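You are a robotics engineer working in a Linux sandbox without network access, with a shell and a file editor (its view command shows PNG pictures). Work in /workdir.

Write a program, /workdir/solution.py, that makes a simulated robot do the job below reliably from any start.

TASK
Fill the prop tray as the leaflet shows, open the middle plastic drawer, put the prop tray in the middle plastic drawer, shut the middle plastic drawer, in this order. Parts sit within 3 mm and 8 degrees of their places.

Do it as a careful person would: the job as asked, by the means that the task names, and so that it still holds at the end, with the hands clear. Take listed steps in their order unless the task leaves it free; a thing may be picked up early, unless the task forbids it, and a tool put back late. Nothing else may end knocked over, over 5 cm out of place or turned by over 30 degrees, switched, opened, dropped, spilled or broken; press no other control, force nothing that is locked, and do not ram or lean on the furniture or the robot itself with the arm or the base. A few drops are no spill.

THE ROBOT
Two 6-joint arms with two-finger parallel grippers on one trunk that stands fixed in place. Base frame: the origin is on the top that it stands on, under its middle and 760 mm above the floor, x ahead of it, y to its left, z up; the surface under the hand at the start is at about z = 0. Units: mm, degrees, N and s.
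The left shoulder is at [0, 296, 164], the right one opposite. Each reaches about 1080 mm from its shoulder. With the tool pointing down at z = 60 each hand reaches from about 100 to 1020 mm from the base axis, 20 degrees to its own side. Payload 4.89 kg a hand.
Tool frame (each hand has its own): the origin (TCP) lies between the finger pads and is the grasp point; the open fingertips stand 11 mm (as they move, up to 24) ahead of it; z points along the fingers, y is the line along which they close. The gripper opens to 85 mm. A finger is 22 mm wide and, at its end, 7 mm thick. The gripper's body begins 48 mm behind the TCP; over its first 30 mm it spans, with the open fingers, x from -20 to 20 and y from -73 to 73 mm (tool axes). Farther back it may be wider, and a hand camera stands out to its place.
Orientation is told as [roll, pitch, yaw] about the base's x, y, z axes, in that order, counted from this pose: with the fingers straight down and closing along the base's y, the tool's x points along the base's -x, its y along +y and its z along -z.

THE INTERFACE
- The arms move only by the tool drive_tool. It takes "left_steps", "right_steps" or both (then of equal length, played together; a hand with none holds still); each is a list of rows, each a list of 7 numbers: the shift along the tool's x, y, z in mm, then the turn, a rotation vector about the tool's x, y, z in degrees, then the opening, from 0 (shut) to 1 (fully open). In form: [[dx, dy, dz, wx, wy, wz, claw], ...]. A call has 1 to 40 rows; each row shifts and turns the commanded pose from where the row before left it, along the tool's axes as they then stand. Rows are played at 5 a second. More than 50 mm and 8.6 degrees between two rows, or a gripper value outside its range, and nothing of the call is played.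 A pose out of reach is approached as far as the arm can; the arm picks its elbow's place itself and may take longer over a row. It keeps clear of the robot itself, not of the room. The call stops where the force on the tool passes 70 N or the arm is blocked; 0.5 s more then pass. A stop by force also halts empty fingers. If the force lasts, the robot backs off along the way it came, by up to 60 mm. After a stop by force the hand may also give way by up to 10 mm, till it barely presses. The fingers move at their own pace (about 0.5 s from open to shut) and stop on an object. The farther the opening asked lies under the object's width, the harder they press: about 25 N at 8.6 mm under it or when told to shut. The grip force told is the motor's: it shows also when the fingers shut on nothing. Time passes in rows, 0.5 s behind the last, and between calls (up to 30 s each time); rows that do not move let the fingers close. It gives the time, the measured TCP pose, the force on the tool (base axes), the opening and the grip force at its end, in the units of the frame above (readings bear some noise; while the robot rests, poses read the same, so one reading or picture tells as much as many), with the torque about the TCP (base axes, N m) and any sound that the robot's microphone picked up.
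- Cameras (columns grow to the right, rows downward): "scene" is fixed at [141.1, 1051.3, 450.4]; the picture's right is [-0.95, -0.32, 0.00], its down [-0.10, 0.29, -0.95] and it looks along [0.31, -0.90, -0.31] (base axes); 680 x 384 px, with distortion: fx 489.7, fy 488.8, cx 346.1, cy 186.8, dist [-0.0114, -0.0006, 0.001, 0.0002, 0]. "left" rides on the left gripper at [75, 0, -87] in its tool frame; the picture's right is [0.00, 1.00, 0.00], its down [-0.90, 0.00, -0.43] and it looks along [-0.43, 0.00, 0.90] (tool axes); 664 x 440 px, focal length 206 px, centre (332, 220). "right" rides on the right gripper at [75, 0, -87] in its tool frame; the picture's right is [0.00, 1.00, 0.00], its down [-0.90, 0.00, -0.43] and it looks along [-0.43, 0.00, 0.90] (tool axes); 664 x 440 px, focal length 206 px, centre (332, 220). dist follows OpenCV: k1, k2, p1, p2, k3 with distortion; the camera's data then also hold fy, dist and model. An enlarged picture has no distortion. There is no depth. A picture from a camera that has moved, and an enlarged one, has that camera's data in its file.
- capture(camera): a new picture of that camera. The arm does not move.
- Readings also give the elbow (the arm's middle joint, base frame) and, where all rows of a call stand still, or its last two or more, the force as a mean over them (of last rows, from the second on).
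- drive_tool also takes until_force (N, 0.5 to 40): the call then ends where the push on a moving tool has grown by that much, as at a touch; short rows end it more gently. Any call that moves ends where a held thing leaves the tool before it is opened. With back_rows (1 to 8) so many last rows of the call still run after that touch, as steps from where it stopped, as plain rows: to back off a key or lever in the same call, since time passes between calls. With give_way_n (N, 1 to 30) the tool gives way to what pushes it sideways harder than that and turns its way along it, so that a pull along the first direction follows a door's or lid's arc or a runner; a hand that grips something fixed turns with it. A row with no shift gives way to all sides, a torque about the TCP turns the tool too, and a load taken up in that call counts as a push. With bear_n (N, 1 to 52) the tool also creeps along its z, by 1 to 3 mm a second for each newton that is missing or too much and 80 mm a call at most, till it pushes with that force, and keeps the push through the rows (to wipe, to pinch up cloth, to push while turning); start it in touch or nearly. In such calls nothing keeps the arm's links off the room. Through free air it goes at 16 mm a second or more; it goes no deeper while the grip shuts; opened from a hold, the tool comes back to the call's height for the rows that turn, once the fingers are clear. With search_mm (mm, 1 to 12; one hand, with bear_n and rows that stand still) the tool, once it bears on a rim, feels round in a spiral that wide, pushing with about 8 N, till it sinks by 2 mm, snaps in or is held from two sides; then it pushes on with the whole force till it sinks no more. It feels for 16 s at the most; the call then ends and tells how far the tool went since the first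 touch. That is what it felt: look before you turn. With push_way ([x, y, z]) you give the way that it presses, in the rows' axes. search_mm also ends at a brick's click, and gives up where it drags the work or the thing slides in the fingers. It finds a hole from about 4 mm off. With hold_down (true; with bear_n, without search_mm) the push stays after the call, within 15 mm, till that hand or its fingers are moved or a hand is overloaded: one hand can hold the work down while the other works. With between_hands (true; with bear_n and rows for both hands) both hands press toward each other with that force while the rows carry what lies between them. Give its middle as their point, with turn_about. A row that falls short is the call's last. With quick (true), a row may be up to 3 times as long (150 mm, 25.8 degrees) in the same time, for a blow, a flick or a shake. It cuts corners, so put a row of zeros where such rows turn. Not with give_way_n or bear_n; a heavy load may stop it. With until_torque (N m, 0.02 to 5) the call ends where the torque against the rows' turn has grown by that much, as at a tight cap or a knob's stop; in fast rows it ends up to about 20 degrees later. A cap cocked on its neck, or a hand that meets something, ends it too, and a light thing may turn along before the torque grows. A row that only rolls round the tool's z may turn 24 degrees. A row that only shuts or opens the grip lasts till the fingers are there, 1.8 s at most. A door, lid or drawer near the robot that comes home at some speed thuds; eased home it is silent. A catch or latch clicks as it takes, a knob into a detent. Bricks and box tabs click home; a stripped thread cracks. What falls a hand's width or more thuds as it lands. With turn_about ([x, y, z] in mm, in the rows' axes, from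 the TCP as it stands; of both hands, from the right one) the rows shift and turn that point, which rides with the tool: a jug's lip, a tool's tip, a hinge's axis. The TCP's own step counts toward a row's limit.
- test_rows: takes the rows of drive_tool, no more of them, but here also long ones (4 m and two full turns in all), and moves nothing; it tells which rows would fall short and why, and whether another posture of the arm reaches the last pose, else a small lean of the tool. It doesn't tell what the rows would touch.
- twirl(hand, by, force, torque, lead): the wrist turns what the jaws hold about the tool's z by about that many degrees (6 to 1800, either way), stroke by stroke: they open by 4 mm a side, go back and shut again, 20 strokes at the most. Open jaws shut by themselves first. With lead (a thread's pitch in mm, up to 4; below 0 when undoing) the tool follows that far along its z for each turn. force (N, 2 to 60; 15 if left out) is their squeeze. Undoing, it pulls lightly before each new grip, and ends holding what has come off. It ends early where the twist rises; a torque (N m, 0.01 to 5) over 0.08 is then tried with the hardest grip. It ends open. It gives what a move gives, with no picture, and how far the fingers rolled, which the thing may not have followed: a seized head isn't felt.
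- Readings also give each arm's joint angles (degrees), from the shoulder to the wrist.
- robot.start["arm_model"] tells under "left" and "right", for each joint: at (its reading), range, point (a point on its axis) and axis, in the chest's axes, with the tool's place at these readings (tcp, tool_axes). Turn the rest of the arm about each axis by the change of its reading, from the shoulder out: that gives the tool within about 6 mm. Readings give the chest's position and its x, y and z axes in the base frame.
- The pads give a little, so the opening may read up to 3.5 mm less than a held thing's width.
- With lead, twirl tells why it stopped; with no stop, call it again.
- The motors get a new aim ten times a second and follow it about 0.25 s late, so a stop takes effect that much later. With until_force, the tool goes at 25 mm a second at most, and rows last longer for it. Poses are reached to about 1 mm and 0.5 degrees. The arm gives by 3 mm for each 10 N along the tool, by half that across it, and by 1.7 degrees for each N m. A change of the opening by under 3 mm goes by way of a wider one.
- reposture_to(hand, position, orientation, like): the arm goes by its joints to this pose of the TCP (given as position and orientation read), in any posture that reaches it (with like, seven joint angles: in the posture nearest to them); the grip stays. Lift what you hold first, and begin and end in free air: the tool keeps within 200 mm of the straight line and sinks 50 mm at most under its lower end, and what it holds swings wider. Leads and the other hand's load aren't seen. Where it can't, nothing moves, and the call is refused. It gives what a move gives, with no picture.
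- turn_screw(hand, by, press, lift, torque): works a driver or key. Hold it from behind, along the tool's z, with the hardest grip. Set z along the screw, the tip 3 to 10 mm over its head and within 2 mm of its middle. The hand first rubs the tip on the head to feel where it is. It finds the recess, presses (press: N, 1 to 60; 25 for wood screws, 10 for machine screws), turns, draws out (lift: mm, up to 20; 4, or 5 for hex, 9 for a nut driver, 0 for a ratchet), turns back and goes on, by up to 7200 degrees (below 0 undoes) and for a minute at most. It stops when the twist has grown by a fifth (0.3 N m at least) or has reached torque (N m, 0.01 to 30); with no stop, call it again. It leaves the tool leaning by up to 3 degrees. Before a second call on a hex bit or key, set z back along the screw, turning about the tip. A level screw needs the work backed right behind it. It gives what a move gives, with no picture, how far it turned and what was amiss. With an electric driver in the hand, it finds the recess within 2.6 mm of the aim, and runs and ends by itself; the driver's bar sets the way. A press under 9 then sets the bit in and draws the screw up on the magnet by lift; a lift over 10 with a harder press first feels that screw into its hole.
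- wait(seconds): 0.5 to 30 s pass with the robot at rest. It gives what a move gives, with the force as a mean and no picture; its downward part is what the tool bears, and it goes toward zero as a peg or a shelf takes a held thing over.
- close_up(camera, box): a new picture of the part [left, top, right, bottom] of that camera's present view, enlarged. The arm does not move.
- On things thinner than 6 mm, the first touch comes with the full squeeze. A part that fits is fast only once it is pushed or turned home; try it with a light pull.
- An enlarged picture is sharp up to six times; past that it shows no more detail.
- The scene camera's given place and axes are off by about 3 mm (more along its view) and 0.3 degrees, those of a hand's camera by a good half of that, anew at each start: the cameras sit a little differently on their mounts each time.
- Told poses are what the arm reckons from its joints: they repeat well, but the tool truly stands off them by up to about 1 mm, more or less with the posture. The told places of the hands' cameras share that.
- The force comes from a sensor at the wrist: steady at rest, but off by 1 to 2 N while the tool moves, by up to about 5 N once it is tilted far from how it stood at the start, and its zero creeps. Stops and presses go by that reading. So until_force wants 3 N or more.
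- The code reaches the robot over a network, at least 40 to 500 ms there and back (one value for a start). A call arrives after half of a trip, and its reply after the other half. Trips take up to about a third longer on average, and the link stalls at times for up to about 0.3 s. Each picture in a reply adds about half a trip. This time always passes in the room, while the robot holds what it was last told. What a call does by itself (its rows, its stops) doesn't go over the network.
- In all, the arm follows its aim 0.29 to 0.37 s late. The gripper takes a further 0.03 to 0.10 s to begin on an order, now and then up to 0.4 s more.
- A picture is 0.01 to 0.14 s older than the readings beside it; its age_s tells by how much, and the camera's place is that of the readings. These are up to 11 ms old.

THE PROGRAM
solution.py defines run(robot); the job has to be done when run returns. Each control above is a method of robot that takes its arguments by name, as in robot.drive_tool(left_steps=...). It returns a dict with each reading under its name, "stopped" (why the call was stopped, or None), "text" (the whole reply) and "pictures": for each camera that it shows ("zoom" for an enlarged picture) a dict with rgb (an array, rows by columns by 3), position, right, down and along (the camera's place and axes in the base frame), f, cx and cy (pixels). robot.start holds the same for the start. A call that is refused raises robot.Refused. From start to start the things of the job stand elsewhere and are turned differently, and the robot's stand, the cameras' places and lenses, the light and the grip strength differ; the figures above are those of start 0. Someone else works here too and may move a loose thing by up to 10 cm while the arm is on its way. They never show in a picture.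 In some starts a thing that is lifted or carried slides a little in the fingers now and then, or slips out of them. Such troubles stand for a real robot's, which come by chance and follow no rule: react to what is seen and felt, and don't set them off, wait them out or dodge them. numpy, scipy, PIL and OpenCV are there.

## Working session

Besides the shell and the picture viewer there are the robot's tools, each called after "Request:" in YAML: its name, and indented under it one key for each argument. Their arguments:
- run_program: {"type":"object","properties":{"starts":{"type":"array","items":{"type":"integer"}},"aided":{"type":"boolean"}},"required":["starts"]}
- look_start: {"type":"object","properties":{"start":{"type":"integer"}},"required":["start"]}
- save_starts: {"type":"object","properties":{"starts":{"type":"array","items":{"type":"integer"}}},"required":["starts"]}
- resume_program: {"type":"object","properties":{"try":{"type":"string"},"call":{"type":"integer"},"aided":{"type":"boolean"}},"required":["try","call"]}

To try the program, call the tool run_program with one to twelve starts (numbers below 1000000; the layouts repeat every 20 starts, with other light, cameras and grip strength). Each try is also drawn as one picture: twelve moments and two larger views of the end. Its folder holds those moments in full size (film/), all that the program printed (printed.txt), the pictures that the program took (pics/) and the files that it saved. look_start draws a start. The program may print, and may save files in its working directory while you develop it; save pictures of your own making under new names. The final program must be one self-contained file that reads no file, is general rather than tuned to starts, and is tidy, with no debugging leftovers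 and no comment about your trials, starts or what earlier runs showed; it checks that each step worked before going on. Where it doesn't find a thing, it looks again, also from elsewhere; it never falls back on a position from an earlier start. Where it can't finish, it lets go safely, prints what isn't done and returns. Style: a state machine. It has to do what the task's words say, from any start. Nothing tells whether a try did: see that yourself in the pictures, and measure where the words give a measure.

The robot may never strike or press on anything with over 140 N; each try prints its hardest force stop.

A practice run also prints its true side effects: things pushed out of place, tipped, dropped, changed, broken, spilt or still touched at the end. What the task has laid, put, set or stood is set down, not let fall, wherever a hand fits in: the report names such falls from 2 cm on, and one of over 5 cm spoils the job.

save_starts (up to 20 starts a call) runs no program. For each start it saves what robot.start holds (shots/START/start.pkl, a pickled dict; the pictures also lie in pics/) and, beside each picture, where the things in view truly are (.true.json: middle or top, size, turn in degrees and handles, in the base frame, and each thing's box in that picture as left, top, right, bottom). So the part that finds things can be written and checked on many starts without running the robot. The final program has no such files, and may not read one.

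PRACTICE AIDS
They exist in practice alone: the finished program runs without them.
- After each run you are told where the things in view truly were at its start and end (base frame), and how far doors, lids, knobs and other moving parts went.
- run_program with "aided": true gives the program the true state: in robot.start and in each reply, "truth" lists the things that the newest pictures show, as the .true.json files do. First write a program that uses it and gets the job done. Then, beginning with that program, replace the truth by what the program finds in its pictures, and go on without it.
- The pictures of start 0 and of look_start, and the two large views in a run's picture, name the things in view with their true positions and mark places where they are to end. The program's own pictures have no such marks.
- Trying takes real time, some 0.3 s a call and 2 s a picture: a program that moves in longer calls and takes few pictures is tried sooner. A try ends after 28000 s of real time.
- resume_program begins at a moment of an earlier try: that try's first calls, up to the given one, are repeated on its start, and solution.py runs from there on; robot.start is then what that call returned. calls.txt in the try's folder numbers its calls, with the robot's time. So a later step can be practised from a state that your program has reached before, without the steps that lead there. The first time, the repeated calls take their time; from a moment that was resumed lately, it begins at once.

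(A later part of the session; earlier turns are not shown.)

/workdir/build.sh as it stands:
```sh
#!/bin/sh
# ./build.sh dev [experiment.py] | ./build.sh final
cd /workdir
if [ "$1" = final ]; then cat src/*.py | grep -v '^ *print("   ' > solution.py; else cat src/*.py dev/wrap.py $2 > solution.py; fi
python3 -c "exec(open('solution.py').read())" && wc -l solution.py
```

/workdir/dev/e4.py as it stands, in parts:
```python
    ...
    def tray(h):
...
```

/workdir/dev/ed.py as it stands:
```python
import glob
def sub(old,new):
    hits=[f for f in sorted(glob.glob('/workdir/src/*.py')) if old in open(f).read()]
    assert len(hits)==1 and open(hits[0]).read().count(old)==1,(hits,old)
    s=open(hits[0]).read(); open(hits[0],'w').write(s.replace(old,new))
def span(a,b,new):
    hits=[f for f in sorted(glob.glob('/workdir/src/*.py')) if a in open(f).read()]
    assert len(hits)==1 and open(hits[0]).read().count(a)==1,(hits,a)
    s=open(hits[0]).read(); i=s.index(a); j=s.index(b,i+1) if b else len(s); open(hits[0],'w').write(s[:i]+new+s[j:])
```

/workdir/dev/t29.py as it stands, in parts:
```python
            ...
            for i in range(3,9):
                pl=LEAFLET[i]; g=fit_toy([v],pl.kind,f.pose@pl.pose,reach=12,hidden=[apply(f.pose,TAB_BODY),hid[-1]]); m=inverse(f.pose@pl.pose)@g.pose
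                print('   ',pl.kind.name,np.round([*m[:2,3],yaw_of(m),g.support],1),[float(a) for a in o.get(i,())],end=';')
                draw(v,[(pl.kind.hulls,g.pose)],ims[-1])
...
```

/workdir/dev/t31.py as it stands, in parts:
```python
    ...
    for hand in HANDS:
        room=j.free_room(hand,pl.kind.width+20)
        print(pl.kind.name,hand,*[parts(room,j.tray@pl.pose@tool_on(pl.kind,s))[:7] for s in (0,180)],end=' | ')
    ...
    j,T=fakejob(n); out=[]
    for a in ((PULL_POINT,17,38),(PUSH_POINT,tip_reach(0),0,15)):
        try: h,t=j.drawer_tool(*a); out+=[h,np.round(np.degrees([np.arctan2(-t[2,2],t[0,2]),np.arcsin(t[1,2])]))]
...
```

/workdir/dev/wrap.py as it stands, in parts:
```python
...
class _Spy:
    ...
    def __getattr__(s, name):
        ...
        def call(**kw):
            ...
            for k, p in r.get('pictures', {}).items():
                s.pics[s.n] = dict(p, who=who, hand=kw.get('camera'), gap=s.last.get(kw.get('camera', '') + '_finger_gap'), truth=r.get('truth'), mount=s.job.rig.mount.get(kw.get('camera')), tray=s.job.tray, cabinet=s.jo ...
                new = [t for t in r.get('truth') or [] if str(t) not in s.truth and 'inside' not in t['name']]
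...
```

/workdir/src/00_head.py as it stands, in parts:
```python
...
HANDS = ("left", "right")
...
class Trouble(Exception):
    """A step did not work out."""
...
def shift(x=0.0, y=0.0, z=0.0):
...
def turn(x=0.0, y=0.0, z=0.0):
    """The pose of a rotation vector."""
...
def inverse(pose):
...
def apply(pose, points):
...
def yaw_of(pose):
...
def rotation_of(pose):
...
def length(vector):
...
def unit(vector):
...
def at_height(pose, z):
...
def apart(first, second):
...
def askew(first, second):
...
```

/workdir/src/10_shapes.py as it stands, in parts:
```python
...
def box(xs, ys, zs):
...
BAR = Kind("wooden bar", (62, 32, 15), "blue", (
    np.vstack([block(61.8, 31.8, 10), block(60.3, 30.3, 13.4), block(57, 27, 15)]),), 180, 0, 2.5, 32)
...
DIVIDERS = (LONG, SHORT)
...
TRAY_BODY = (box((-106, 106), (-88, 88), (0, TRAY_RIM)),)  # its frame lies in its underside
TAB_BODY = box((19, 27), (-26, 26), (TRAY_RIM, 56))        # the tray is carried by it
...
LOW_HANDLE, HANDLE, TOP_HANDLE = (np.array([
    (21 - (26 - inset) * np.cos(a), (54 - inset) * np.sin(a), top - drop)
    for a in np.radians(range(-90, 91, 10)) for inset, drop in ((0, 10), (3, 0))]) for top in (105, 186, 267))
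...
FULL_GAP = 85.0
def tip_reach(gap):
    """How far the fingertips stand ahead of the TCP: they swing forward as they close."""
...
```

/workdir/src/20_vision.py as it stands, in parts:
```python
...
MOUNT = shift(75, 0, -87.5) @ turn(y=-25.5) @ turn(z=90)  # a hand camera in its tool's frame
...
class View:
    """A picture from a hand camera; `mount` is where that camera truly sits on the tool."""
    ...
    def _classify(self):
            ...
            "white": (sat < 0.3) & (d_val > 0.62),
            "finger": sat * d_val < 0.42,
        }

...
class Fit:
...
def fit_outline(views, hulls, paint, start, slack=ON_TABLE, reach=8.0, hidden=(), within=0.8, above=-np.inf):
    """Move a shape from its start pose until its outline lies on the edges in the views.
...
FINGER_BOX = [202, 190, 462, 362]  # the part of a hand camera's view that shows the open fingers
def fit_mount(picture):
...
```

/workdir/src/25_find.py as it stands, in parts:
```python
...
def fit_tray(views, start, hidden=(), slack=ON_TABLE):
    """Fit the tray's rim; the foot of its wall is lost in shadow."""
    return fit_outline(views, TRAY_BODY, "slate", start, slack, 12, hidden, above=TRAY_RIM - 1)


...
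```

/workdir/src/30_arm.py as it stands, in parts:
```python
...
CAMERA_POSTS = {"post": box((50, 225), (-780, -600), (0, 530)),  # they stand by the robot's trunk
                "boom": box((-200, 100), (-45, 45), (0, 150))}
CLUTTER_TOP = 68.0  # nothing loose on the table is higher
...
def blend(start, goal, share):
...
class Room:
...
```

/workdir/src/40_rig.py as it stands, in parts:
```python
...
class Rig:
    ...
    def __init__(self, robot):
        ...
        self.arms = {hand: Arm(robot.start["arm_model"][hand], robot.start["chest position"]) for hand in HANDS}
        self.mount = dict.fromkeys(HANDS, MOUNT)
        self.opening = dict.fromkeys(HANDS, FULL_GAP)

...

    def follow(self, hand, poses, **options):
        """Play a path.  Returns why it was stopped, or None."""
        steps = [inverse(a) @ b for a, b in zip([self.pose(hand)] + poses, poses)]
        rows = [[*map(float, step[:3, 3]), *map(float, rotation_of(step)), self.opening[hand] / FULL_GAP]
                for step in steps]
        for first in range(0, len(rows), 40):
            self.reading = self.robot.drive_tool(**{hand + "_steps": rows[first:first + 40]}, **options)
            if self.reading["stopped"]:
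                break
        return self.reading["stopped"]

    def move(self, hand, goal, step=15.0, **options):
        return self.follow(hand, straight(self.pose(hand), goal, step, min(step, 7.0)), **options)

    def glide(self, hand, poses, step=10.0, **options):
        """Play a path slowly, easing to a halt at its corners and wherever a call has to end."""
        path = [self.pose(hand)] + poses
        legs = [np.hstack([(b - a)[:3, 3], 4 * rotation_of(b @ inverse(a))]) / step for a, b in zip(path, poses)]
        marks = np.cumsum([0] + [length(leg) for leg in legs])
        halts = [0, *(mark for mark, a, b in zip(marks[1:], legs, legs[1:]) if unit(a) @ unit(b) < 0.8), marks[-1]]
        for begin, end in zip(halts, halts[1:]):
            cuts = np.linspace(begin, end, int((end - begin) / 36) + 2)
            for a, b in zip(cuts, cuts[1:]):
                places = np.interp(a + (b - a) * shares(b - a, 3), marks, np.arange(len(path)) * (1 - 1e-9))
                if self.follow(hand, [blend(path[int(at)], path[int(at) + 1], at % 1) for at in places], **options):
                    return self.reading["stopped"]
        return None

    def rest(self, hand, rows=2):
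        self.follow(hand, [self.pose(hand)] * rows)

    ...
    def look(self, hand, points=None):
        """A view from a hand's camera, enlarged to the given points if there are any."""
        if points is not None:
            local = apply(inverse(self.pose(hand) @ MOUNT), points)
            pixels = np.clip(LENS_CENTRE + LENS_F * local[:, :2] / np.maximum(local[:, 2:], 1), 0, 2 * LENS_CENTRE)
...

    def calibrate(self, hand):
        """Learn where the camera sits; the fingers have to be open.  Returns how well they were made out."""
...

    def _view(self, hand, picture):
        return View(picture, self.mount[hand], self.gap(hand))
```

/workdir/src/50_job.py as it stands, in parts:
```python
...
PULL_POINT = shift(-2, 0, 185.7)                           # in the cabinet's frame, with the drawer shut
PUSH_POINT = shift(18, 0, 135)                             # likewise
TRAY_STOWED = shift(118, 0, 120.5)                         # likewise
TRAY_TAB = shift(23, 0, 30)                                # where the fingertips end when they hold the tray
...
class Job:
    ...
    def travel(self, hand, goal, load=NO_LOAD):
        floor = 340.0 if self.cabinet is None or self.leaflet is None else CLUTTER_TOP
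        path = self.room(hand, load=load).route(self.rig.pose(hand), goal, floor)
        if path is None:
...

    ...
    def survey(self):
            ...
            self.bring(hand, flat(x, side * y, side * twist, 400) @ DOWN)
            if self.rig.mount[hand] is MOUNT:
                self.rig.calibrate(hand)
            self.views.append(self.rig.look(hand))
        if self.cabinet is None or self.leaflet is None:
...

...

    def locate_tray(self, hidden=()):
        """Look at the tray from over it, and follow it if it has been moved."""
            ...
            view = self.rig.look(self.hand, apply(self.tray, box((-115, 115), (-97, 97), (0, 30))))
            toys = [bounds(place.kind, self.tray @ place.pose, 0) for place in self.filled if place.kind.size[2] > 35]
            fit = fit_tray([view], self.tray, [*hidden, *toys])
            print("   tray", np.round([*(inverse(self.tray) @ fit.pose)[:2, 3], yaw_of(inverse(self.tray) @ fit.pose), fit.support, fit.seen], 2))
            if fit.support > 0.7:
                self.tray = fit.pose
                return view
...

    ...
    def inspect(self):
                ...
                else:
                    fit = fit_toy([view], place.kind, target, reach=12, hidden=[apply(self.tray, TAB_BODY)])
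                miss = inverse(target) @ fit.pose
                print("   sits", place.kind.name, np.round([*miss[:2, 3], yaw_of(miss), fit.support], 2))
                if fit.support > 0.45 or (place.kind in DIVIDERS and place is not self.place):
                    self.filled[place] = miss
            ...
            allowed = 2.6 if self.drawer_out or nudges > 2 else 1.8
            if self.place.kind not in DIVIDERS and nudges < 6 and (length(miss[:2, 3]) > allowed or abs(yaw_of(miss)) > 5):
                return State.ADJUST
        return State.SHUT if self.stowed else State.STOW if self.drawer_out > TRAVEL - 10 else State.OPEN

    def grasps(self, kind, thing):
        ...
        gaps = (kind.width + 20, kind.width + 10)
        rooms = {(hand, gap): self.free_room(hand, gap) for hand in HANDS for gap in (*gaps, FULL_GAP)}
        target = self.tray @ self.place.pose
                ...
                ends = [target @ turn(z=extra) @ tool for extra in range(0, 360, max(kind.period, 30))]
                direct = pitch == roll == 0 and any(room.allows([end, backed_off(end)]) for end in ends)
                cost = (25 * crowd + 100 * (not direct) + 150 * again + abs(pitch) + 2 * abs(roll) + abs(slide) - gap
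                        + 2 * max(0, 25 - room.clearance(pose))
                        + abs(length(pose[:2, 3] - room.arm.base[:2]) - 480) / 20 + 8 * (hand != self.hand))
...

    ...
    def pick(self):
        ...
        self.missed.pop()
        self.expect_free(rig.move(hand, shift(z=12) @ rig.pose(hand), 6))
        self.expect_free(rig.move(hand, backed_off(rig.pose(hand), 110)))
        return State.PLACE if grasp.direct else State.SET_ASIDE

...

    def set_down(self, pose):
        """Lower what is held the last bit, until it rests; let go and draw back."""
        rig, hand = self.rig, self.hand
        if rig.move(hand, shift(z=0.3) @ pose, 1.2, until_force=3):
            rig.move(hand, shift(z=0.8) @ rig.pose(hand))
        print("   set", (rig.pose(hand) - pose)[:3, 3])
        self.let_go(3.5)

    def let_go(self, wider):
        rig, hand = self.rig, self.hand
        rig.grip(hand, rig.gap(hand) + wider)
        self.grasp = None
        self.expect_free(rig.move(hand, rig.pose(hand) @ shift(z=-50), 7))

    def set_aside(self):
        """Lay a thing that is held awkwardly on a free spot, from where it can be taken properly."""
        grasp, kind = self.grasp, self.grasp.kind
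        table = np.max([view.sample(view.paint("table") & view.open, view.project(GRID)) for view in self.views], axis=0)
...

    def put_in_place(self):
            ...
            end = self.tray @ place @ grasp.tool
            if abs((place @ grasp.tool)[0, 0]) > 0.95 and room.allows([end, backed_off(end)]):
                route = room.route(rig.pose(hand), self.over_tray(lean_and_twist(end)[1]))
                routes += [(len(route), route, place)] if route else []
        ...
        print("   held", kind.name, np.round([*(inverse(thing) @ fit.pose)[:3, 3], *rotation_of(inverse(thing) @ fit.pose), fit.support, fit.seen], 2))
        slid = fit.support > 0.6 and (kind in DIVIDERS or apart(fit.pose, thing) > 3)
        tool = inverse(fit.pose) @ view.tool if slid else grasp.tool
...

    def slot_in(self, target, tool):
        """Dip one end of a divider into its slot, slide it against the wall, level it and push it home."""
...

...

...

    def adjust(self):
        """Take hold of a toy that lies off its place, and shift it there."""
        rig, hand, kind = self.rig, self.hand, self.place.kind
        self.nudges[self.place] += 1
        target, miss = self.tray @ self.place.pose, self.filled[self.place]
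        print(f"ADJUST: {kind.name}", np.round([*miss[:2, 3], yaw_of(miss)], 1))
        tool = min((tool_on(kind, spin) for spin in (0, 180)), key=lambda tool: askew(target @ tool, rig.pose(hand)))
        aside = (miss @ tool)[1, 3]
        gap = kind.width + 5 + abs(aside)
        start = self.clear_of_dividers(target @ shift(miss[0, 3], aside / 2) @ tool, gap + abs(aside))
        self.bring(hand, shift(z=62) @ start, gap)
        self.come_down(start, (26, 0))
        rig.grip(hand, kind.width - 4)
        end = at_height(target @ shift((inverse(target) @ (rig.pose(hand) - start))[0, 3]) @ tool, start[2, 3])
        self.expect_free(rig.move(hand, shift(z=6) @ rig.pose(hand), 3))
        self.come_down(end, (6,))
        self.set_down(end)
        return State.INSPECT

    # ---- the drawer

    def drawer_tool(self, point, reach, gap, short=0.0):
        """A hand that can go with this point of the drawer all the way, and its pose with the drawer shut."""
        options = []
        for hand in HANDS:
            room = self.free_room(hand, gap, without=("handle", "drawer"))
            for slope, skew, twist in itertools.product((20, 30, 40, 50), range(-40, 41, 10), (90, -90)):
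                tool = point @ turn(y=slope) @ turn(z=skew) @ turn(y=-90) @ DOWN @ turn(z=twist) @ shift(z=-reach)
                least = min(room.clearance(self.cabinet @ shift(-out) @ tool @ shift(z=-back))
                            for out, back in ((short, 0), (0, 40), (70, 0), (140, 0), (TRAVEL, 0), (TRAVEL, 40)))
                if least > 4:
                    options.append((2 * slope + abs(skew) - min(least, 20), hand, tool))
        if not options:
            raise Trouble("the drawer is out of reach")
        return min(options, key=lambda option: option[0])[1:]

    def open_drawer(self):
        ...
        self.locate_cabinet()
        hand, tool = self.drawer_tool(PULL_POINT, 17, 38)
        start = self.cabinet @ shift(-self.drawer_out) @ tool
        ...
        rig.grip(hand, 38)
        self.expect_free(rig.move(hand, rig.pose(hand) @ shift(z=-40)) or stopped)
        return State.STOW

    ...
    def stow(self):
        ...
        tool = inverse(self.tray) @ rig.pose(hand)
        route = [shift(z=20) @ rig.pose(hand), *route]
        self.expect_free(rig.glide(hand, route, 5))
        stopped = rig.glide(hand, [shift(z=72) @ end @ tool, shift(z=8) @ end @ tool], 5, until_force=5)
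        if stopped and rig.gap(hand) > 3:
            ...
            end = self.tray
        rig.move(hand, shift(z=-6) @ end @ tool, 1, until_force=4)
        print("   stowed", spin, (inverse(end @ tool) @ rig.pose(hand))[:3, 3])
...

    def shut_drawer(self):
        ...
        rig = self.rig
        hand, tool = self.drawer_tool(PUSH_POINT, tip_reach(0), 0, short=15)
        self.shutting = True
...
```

View /workdir/v/a.png

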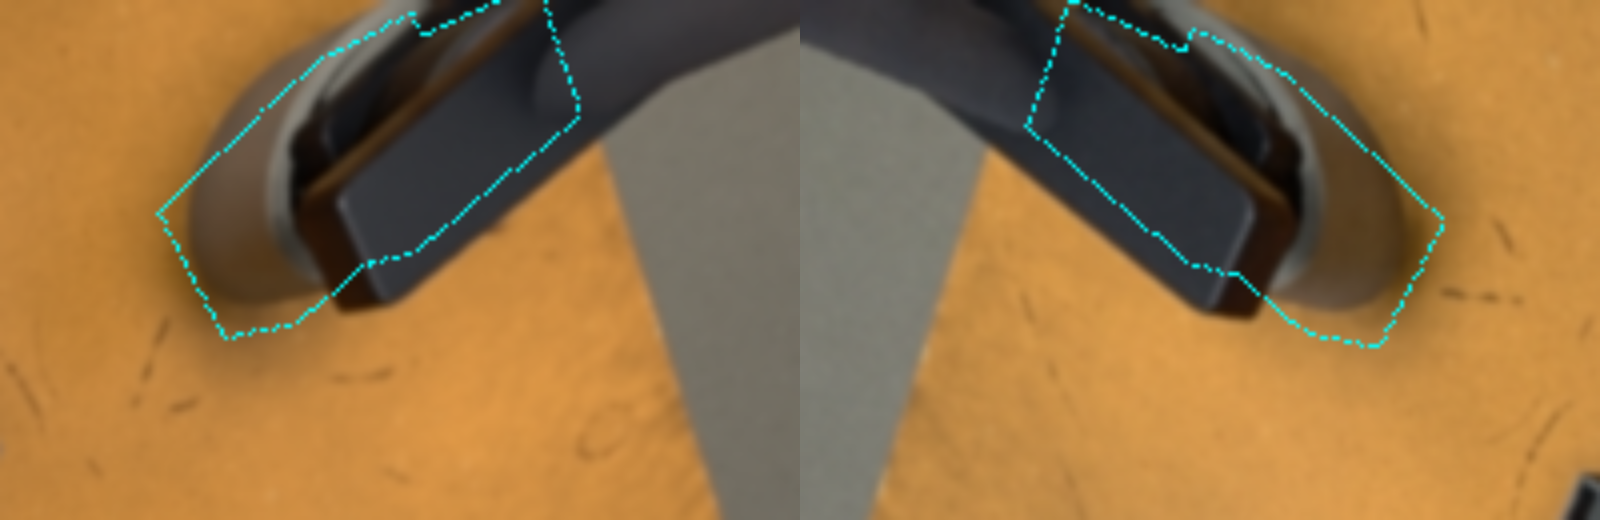

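```bash
cd /workdir && cat > /tmp/e.py <<'EOF'
exec(open('/workdir/dev/ed.py').read())
sub('''                "boom": box((-200, 100), (-45, 45), (0, 150))}''','''                "mast": box((-200, 15), (-25, 25), (0, 900)),
                "foot": np.vstack([box((-200, 68), (-28, 28), (0, 86)), box((-35, 35), (-50, 50), (0, 48))])}''')
sub('"finger": sat * d_val < 0.42,','"finger": (sat * d_val < 0.42) & (d_val < 0.75),')
sub('fit_outline(views, TRAY_BODY, "slate", start, slack, 12','fit_outline(views, TRAY_BODY, "coolness", start, slack, 12')
sub('''        self.mount = dict.fromkeys(HANDS, MOUNT)
''','''        self.mount = dict.fromkeys(HANDS, Fit(MOUNT, 0.4, 0.0))
        self.aim = {hand: self.pose(hand) for hand in HANDS}  # the commanded pose, as far as it can be reckoned
        self.doubt = dict.fromkeys(HANDS, 1.0)                # the variance of its position
''')
span('    def follow(self, hand','    def glide','''    def follow(self, hand, poses, **options):
        """Play a path.  Returns why it was stopped, or None."""
        steps = [inverse(a) @ b for a, b in zip([self.aim[hand]] + poses, poses)]
        rows = [[*map(float, step[:3, 3]), *map(float, rotation_of(step)), self.opening[hand] / FULL_GAP]
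                for step in steps]
        for first in range(0, len(rows), 40):
            self.reading = self.robot.drive_tool(**{hand + "_steps": rows[first:first + 40]}, **options)
            if self.reading["stopped"]:
                break
        self._reckon(hand, poses[-1])
        return self.reading["stopped"]

    def _reckon(self, hand, goal):
        """The joints stick and slip round the commanded pose: making up for all of that would only double it."""
        pose = self.pose(hand)
        print("     off", np.round([*(pose - goal)[:3, 3], *rotation_of(pose @ inverse(goal))], 1))
        if self.reading["stopped"] or apart(pose, goal) > 6:
            self.aim[hand], self.doubt[hand] = pose, 0.05
            return
        doubt = self.doubt[hand] + 0.005 + (0.002 * apart(self.aim[hand], goal)) ** 2
        share = doubt / (doubt + 0.12)
        self.aim[hand], self.doubt[hand] = blend(goal, pose, 0.15), doubt * (1 - share)
        self.aim[hand][:3, 3] = blend(goal, pose, share)[:3, 3]

    def move(self, hand, goal, step=15.0, **options):
        return self.follow(hand, straight(self.aim[hand], goal, step, min(step, 7.0)), **options)

''')
sub('        path = [self.pose(hand)] + poses','        path = [self.aim[hand]] + poses')
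sub('self.follow(hand, [self.pose(hand)] * rows)','self.follow(hand, [self.aim[hand]] * rows)')
sub('''        if points is not None:
            local''','''        if self.opening[hand] == FULL_GAP and self.mount[hand].support < 0.7:
            self._calibrate(hand)
        if points is not None:
            local''')
span('    def calibrate(self, hand):','    def _view','''    def _calibrate(self, hand):
        """Learn where the camera sits, unless the open fingers were made out better before another background."""
        fit = fit_mount(self.robot.close_up(camera=hand, box=FINGER_BOX)["pictures"]["zoom"])
        print("   mount", hand, np.round([*(fit.pose - MOUNT)[:3, 3], fit.support], 2))
        best = max(fit, self.mount[hand], key=lambda fit: fit.support)
        self.mount[hand] = Fit(best.pose, best.support + 0.02, best.seen)

''')
sub('View(picture, self.mount[hand], self.gap(hand))','View(picture, self.mount[hand].pose, self.gap(hand))')
sub('''            if self.rig.mount[hand] is MOUNT:
                self.rig.calibrate(hand)
''','')
sub('.route(self.rig.pose(hand), goal, floor)','.route(self.rig.aim[hand], goal, floor)')
sub('TRAY_STOWED = shift(118, 0, 120.5) ','TRAY_STOWED = shift(116, 0, 122)   ')
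sub('PUSH_POINT = shift(18, 0, 135)','PUSH_POINT = shift(-5, 0, 179)')
sub('''            toys = [bounds(place.kind, self.tray @ place.pose, 0) for place in self.filled if place.kind.size[2] > 35]
            fit = fit_tray([view], self.tray, [*hidden, *toys])''','''            toys = [apply(self.tray @ place.pose, 1.1 * place.kind.points)
                    for place in (*self.filled, self.place) if place.kind.size[2] > 35]
            fit = fit_tray([view], self.tray, [*hidden, *toys, apply(self.cabinet, TOP_HANDLE)])''')
sub('            if fit.support > 0.7:\n                self.tray','            if fit.support > 0.55:\n                self.tray')
sub('hidden=[apply(self.tray, TAB_BODY)])','''
                                  hidden=[apply(self.tray, TAB_BODY), apply(self.cabinet, TOP_HANDLE)])''')
sub('reach=12, \n','reach=12,\n')
sub('''                if fit.support > 0.45 or (place.kind in DIVIDERS and place is not self.place):''','''                if fit.support > 0.45 or self.stowed or (place.kind in DIVIDERS and place is not self.place):''')
sub('''            if self.place.kind not in DIVIDERS and nudges < 6 and (length(miss[:2, 3]) > allowed or abs(yaw_of(miss)) > 5):
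''','''            movable = self.place.kind not in DIVIDERS and nudges < 6 and not (
                self.stowed and (inverse(self.cabinet) @ self.tray @ self.place.pose)[0, 3] > -70)
            if movable and (length(miss[:2, 3]) > allowed or abs(yaw_of(miss)) > 2.5 * allowed):
''')
sub('''for gap in (*gaps, FULL_GAP)}''','''for gap in (*gaps, kind.width, FULL_GAP)}''')
sub('''                direct = pitch == roll == 0 and any(room.allows([end, backed_off(end)]) for end in ends)
''','''                direct = pitch == roll == 0 and any(
                    rooms[hand, kind.width].allows([end, backed_off(end)], 0) for end in ends)
''')
sub('and room.allows([end, backed_off(end)]):','and room.allows([end, backed_off(end)], 0):')
sub('room.route(rig.pose(hand), self.over_tray(','room.route(rig.aim[hand], self.over_tray(')
sub('''        self.expect_free(rig.move(hand, shift(z=12) @ rig.pose(hand), 6))
        self.expect_free(rig.move(hand, backed_off(rig.pose(hand), 110)))''','''        self.expect_free(rig.move(hand, shift(z=12) @ pose, 6))
        self.expect_free(rig.move(hand, backed_off(shift(z=12) @ pose, 110)))''')
span('    def set_down(self, pose):','    def set_aside','''    def set_down(self, pose):
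        """Lower what is held the last bit, until it rests; ease the grip, let go and draw back."""
        rig, hand = self.rig, self.hand
        if rig.move(hand, shift(z=0.3) @ pose, 1.2, until_force=3):
            rig.move(hand, shift(z=0.8) @ rig.aim[hand])
        print("   set", (rig.pose(hand) - pose)[:3, 3])
        if rig.opening[hand] < rig.gap(hand) - 8:
            rig.grip(hand, rig.gap(hand) - 3.5)
        self.let_go(3.3)

    def let_go(self, wider):
        rig, hand = self.rig, self.hand
        rig.grip(hand, rig.gap(hand) + wider)
        self.grasp = None
        self.expect_free(rig.move(hand, rig.aim[hand] @ shift(z=-50), 7))

''')
span('        slid = fit.support > 0.6','    def slot_in','''        slide = inverse(thing) @ fit.pose if fit.support > 0.6 else np.eye(4)
        if abs(slide[2, 3]) < 3.5:
            along = grasp.tool[:3, 0]
            slide = shift(*along * (along @ slide[:3, 3])) @ turn(z=yaw_of(slide))
        tool = inverse(slide) @ grasp.tool
        if kind in DIVIDERS:
            self.slot_in(self.tray @ place, tool)
        else:
            pose = self.clear_of_dividers(self.tray @ place @ tool, rig.gap(hand) + 3.3)
            self.come_down(pose, (26, 9))
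            self.set_down(pose)
        return State.INSPECT

    def clear_of_dividers(self, pose, gap):
        """The pose, raised until the sloping backs of fingers that are so far apart keep off the dividers."""
        lowest = self.tray[2, 3] + 24.8 - 1.27 * max(0, (CELL_WIDTH - gap) / 2 - 8.2)
        return shift(z=max(0, lowest + tip_reach(self.place.kind.width) - pose[2, 3])) @ pose

''')
span('    def adjust(self):','    # ---- the drawer','''    def adjust(self):
        """Take hold of a toy that lies off its place, and shift it there."""
        rig, hand, kind = self.rig, self.hand, self.place.kind
        self.nudges[self.place] += 1
        target, miss = self.tray @ self.place.pose, self.filled[self.place]
        print(f"ADJUST: {kind.name}", np.round([*miss[:2, 3], yaw_of(miss)], 1))
        tools = sorted((tool_on(kind, spin) for spin in (0, 180)), key=lambda tool: askew(target @ tool, rig.pose(hand)))
        gap = kind.width + 6
        tool = next((tool for tool in tools if self.can_bring(hand, shift(z=62) @ target @ tool, gap)), tools[0])
        if kind is BAR:
            top = shift(z=kind.size[2] / 2 + tip_reach(0) - tool[2, 3]) @ tool
            self.drag(target @ miss @ top, target @ top)
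            return State.INSPECT
        start = self.clear_of_dividers(target @ miss @ tool, CELL_WIDTH)
        self.bring(hand, shift(z=62) @ start, gap)
        self.come_down(start, (26, 0))
        rig.grip(hand, kind.width - 5)
        end = at_height(target @ tool, start[2, 3])
        self.expect_free(rig.move(hand, shift(z=4) @ start, 2))
        self.come_down(end, (4,))
        self.set_down(end)
        return State.INSPECT

    def drag(self, start, end):
        """Slide a flat thing along under the shut fingertips, where they cannot get round it."""
        rig, hand = self.rig, self.hand
        self.bring(hand, shift(z=5) @ start @ shift(z=-55), 0)
        self.feel_to(shift(z=5) @ start)
        if not rig.move(hand, shift(z=-4) @ start, 0.6, until_force=3):
            raise Trouble("nothing is felt under the fingertips")
        rig.move(hand, at_height(end, rig.aim[hand][2, 3] - 1), 1)
        self.expect_free(rig.move(hand, shift(z=5) @ end, 2))
        self.expect_free(rig.move(hand, shift(z=5) @ end @ shift(z=-55)))

''')
sub('def drawer_tool(self, point, reach, gap, short=0.0):','def drawer_tool(self, point, reach, gap, twists):')
sub('range(-40, 41, 10), (90, -90)):','range(-40, 41, 10), twists):')
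sub('((short, 0), (0, 40), (70, 0)','((5, 0), (0, 40), (70, 0)')
sub('(PULL_POINT, 17, 38)','(PULL_POINT, 17, 38, (90, -90))')
sub('(PUSH_POINT, tip_reach(0), 0, short=15)','(PUSH_POINT, tip_reach(0), 0, (0, 90, -90, 180))')
sub('rig.move(hand, rig.pose(hand) @ shift(z=-40)) or stopped','rig.move(hand, rig.aim[hand] @ shift(z=-40)) or stopped')
sub('''        route = [shift(z=20) @ rig.pose(hand), *route]
        self.expect_free(rig.glide(hand, route, 5))
''','''        route = [shift(z=20) @ rig.aim[hand], *route]
        self.expect_free(rig.glide(hand, route, 5))
        carried = rig.pose(hand) @ inverse(tool)
        fit = fit_tray([rig.look(hand)], carried, self.tall_toys(carried), (0.5, 3, 8, 3, 0, 0.5))
        print("   carried", np.round([*(inverse(carried) @ fit.pose)[:3, 3], *rotation_of(inverse(carried) @ fit.pose), fit.support, fit.seen], 2))
''')
sub('''            toys = [apply(self.tray @ place.pose, 1.1 * place.kind.points)
                    for place in (*self.filled, self.place) if place.kind.size[2] > 35]
            fit = fit_tray([view], self.tray, [*hidden, *toys, apply''','''            fit = fit_tray([view], self.tray, [*hidden, *self.tall_toys(self.tray), apply''')
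sub('''    def locate_tray(self''','''    def tall_toys(self, tray):
        return [apply(tray @ place.pose, 1.1 * place.kind.points)
                for place in (*self.filled, self.place) if place.kind.size[2] > 35]

    def locate_tray(self''')
sub('shift(z=8) @ end @ tool], 5','shift(z=18) @ end @ tool], 5')
sub("rig.move(hand, shift(z=-6) @ end @ tool, 1, until_force=4)","rig.move(hand, shift(z=-5) @ end @ tool, 1, until_force=4)")
sub('''        halts = [0, *(mark for mark, a, b in zip(marks[1:], legs, legs[1:]) if unit(a) @ unit(b) < 0.8), marks[-1]]
''','''        corners = (mark for mark, a, b in zip(marks[1:], legs, legs[1:]) if unit(a) @ unit(b) < 0.8)
        halts = [0, *(mark for mark in corners if 0.5 < mark < marks[-1] - 0.5), marks[-1]]
''')
EOF
python3 /tmp/e.py && sed -i "s/mount=s.job.rig.mount.get(kw.get('camera'))/mount=getattr(s.job.rig.mount.get(kw.get('camera')),'pose',None)/" dev/wrap.py && ./build.sh dev && sed -i 's/((PULL_POINT,17,38),(PUSH_POINT,tip_reach(0),0,15))/((PULL_POINT,17,38,(90,-90)),(PUSH_POINT,tip_reach(0),0,(0,90,-90,180)))/; s/pl.kind.width+20/pl.kind.width/' dev/t31.py && python3 dev/t31.py | tail -6 | cut -c1-900 && python3 dev/t30.py 015_start{20,21,22} | cut -c1-140
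```

```text
1573 solution.py
pepper left [ 75 224  76 142 169 602 127] [ 75 189  76 142 169 559 127] | pepper right [115  62  76 217 169  97  98] [129 103  76 217 169  97  98] | 
carrot left [ 72 164  76 138 168 572  41] [ 38 123  76 138 168 529  41] | carrot right [ 85  62  76 181 168  97  22] [102 104  76 181 168  97  22] | 
wooden bar left [113 111  76 198 162 495  65] [ 47  78  76 198 162 451  65] | wooden bar right [ 75 147  76 141 162  97  99] [ 75 189  76 141 162  97  99] | 
coffee pod left [120 150  76 207 172 505 109] [ 66 121  76 207 172 461 109] | coffee pod right [ 91 155  76 165 172  97 126] [ 91 198  76 165 172  97 126] | 
lemon left [113  80  76 198 169 485  24] [ 27  42  76 198 169 441  24] | lemon right [ 65 149  76 125 169  97  64] [ 65 192  76 125 169  97  64] | 
0 left [20.  0.] left [20.  0.]; 1 left [ 20. -10.] left [ 20. -10.]; 2 left [20.  0.] left [20.  0.]; 3 left [20.  0.] left [ 20. -10.]; 4 left [20.  0.] left [20.  0.]; 5 left [20.  0.] left [20.  0.]; 6 left [20.  0.] left [20. 10.]; 7 left [20. 10.] left [20. 10.]; 8 left [20.  0.] left [20.  0.]; 9 left [20.  0.] left [20.  0.]; 10 left [20.  0.] left [20.  0.]; 11 left [20.  0.] left [20.  0.]; 12 left [20.  0.] left [20.  0.]; 13 left [20.  0.] left [20.  0.]; 14 left [20.  0.] left [20.  0.]; 15 left [20.  0.] left [20.  0.]; 16 left [20.  0.] left [20.  0.]; 17 left [20.  0.] left [20.  0.]; 18 left [20.  0.] left [20.  0.]; 19 left [20.  0.] left [20.  0.]; 
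start20 l 1 fit [ 2.75  0.19 -2.76] 0.77 need [ 4.62  1.22 -2.59] rest [1.88 1.03 0.17 0.63 0.96]
start20 r 1 fit [-1.55 -0.89 -1.76] 0.89 need [-2.39 -0.75 -2.1 ] rest [-0.85  0.14 -0.35  0.25  1.  ]
start21 l 2 fit [ 1.21  0.41 -2.48] 0.91 need [ 1.23  0.34 -2.74] rest [ 0.01 -0.03 -0.26  0.43  0.94]
start21 r 1 fit [ 0.85 -0.47  0.43] 0.92 need [ 1.34 -0.47  0.01] rest [ 0.5   0.06 -0.41  0.23  1.  ]
start22 r 1 fit [-0.33  0.47 -0.52] 0.94 need [-1.    1.56 -1.28] rest [-0.67  1.1  -0.76  0.35  1.  ]
```

```bash
cd /workdir && ls && wc -l src/*.py && cat build.sh
```

```text
build.sh
cmp.py
dev
inhand.py
intray.py
lg.sh
mont.py
pics
runs
shots
solution.py
src
start0
summ.py
sv.py
trayerr.py
v
   85 src/00_head.py
  103 src/10_shapes.py
  220 src/20_vision.py
  164 src/25_find.py
  189 src/30_arm.py
   99 src/40_rig.py
  670 src/50_job.py
 1530 total
#!/bin/sh
# ./build.sh dev [experiment.py] | ./build.sh final
cd /workdir
if [ "$1" = final ]; then cat src/*.py | grep -v '^ *print("   ' > solution.py; else cat src/*.py dev/wrap.py $2 > solution.py; fi
python3 -c "exec(open('solution.py').read())" && wc -l solution.py
```

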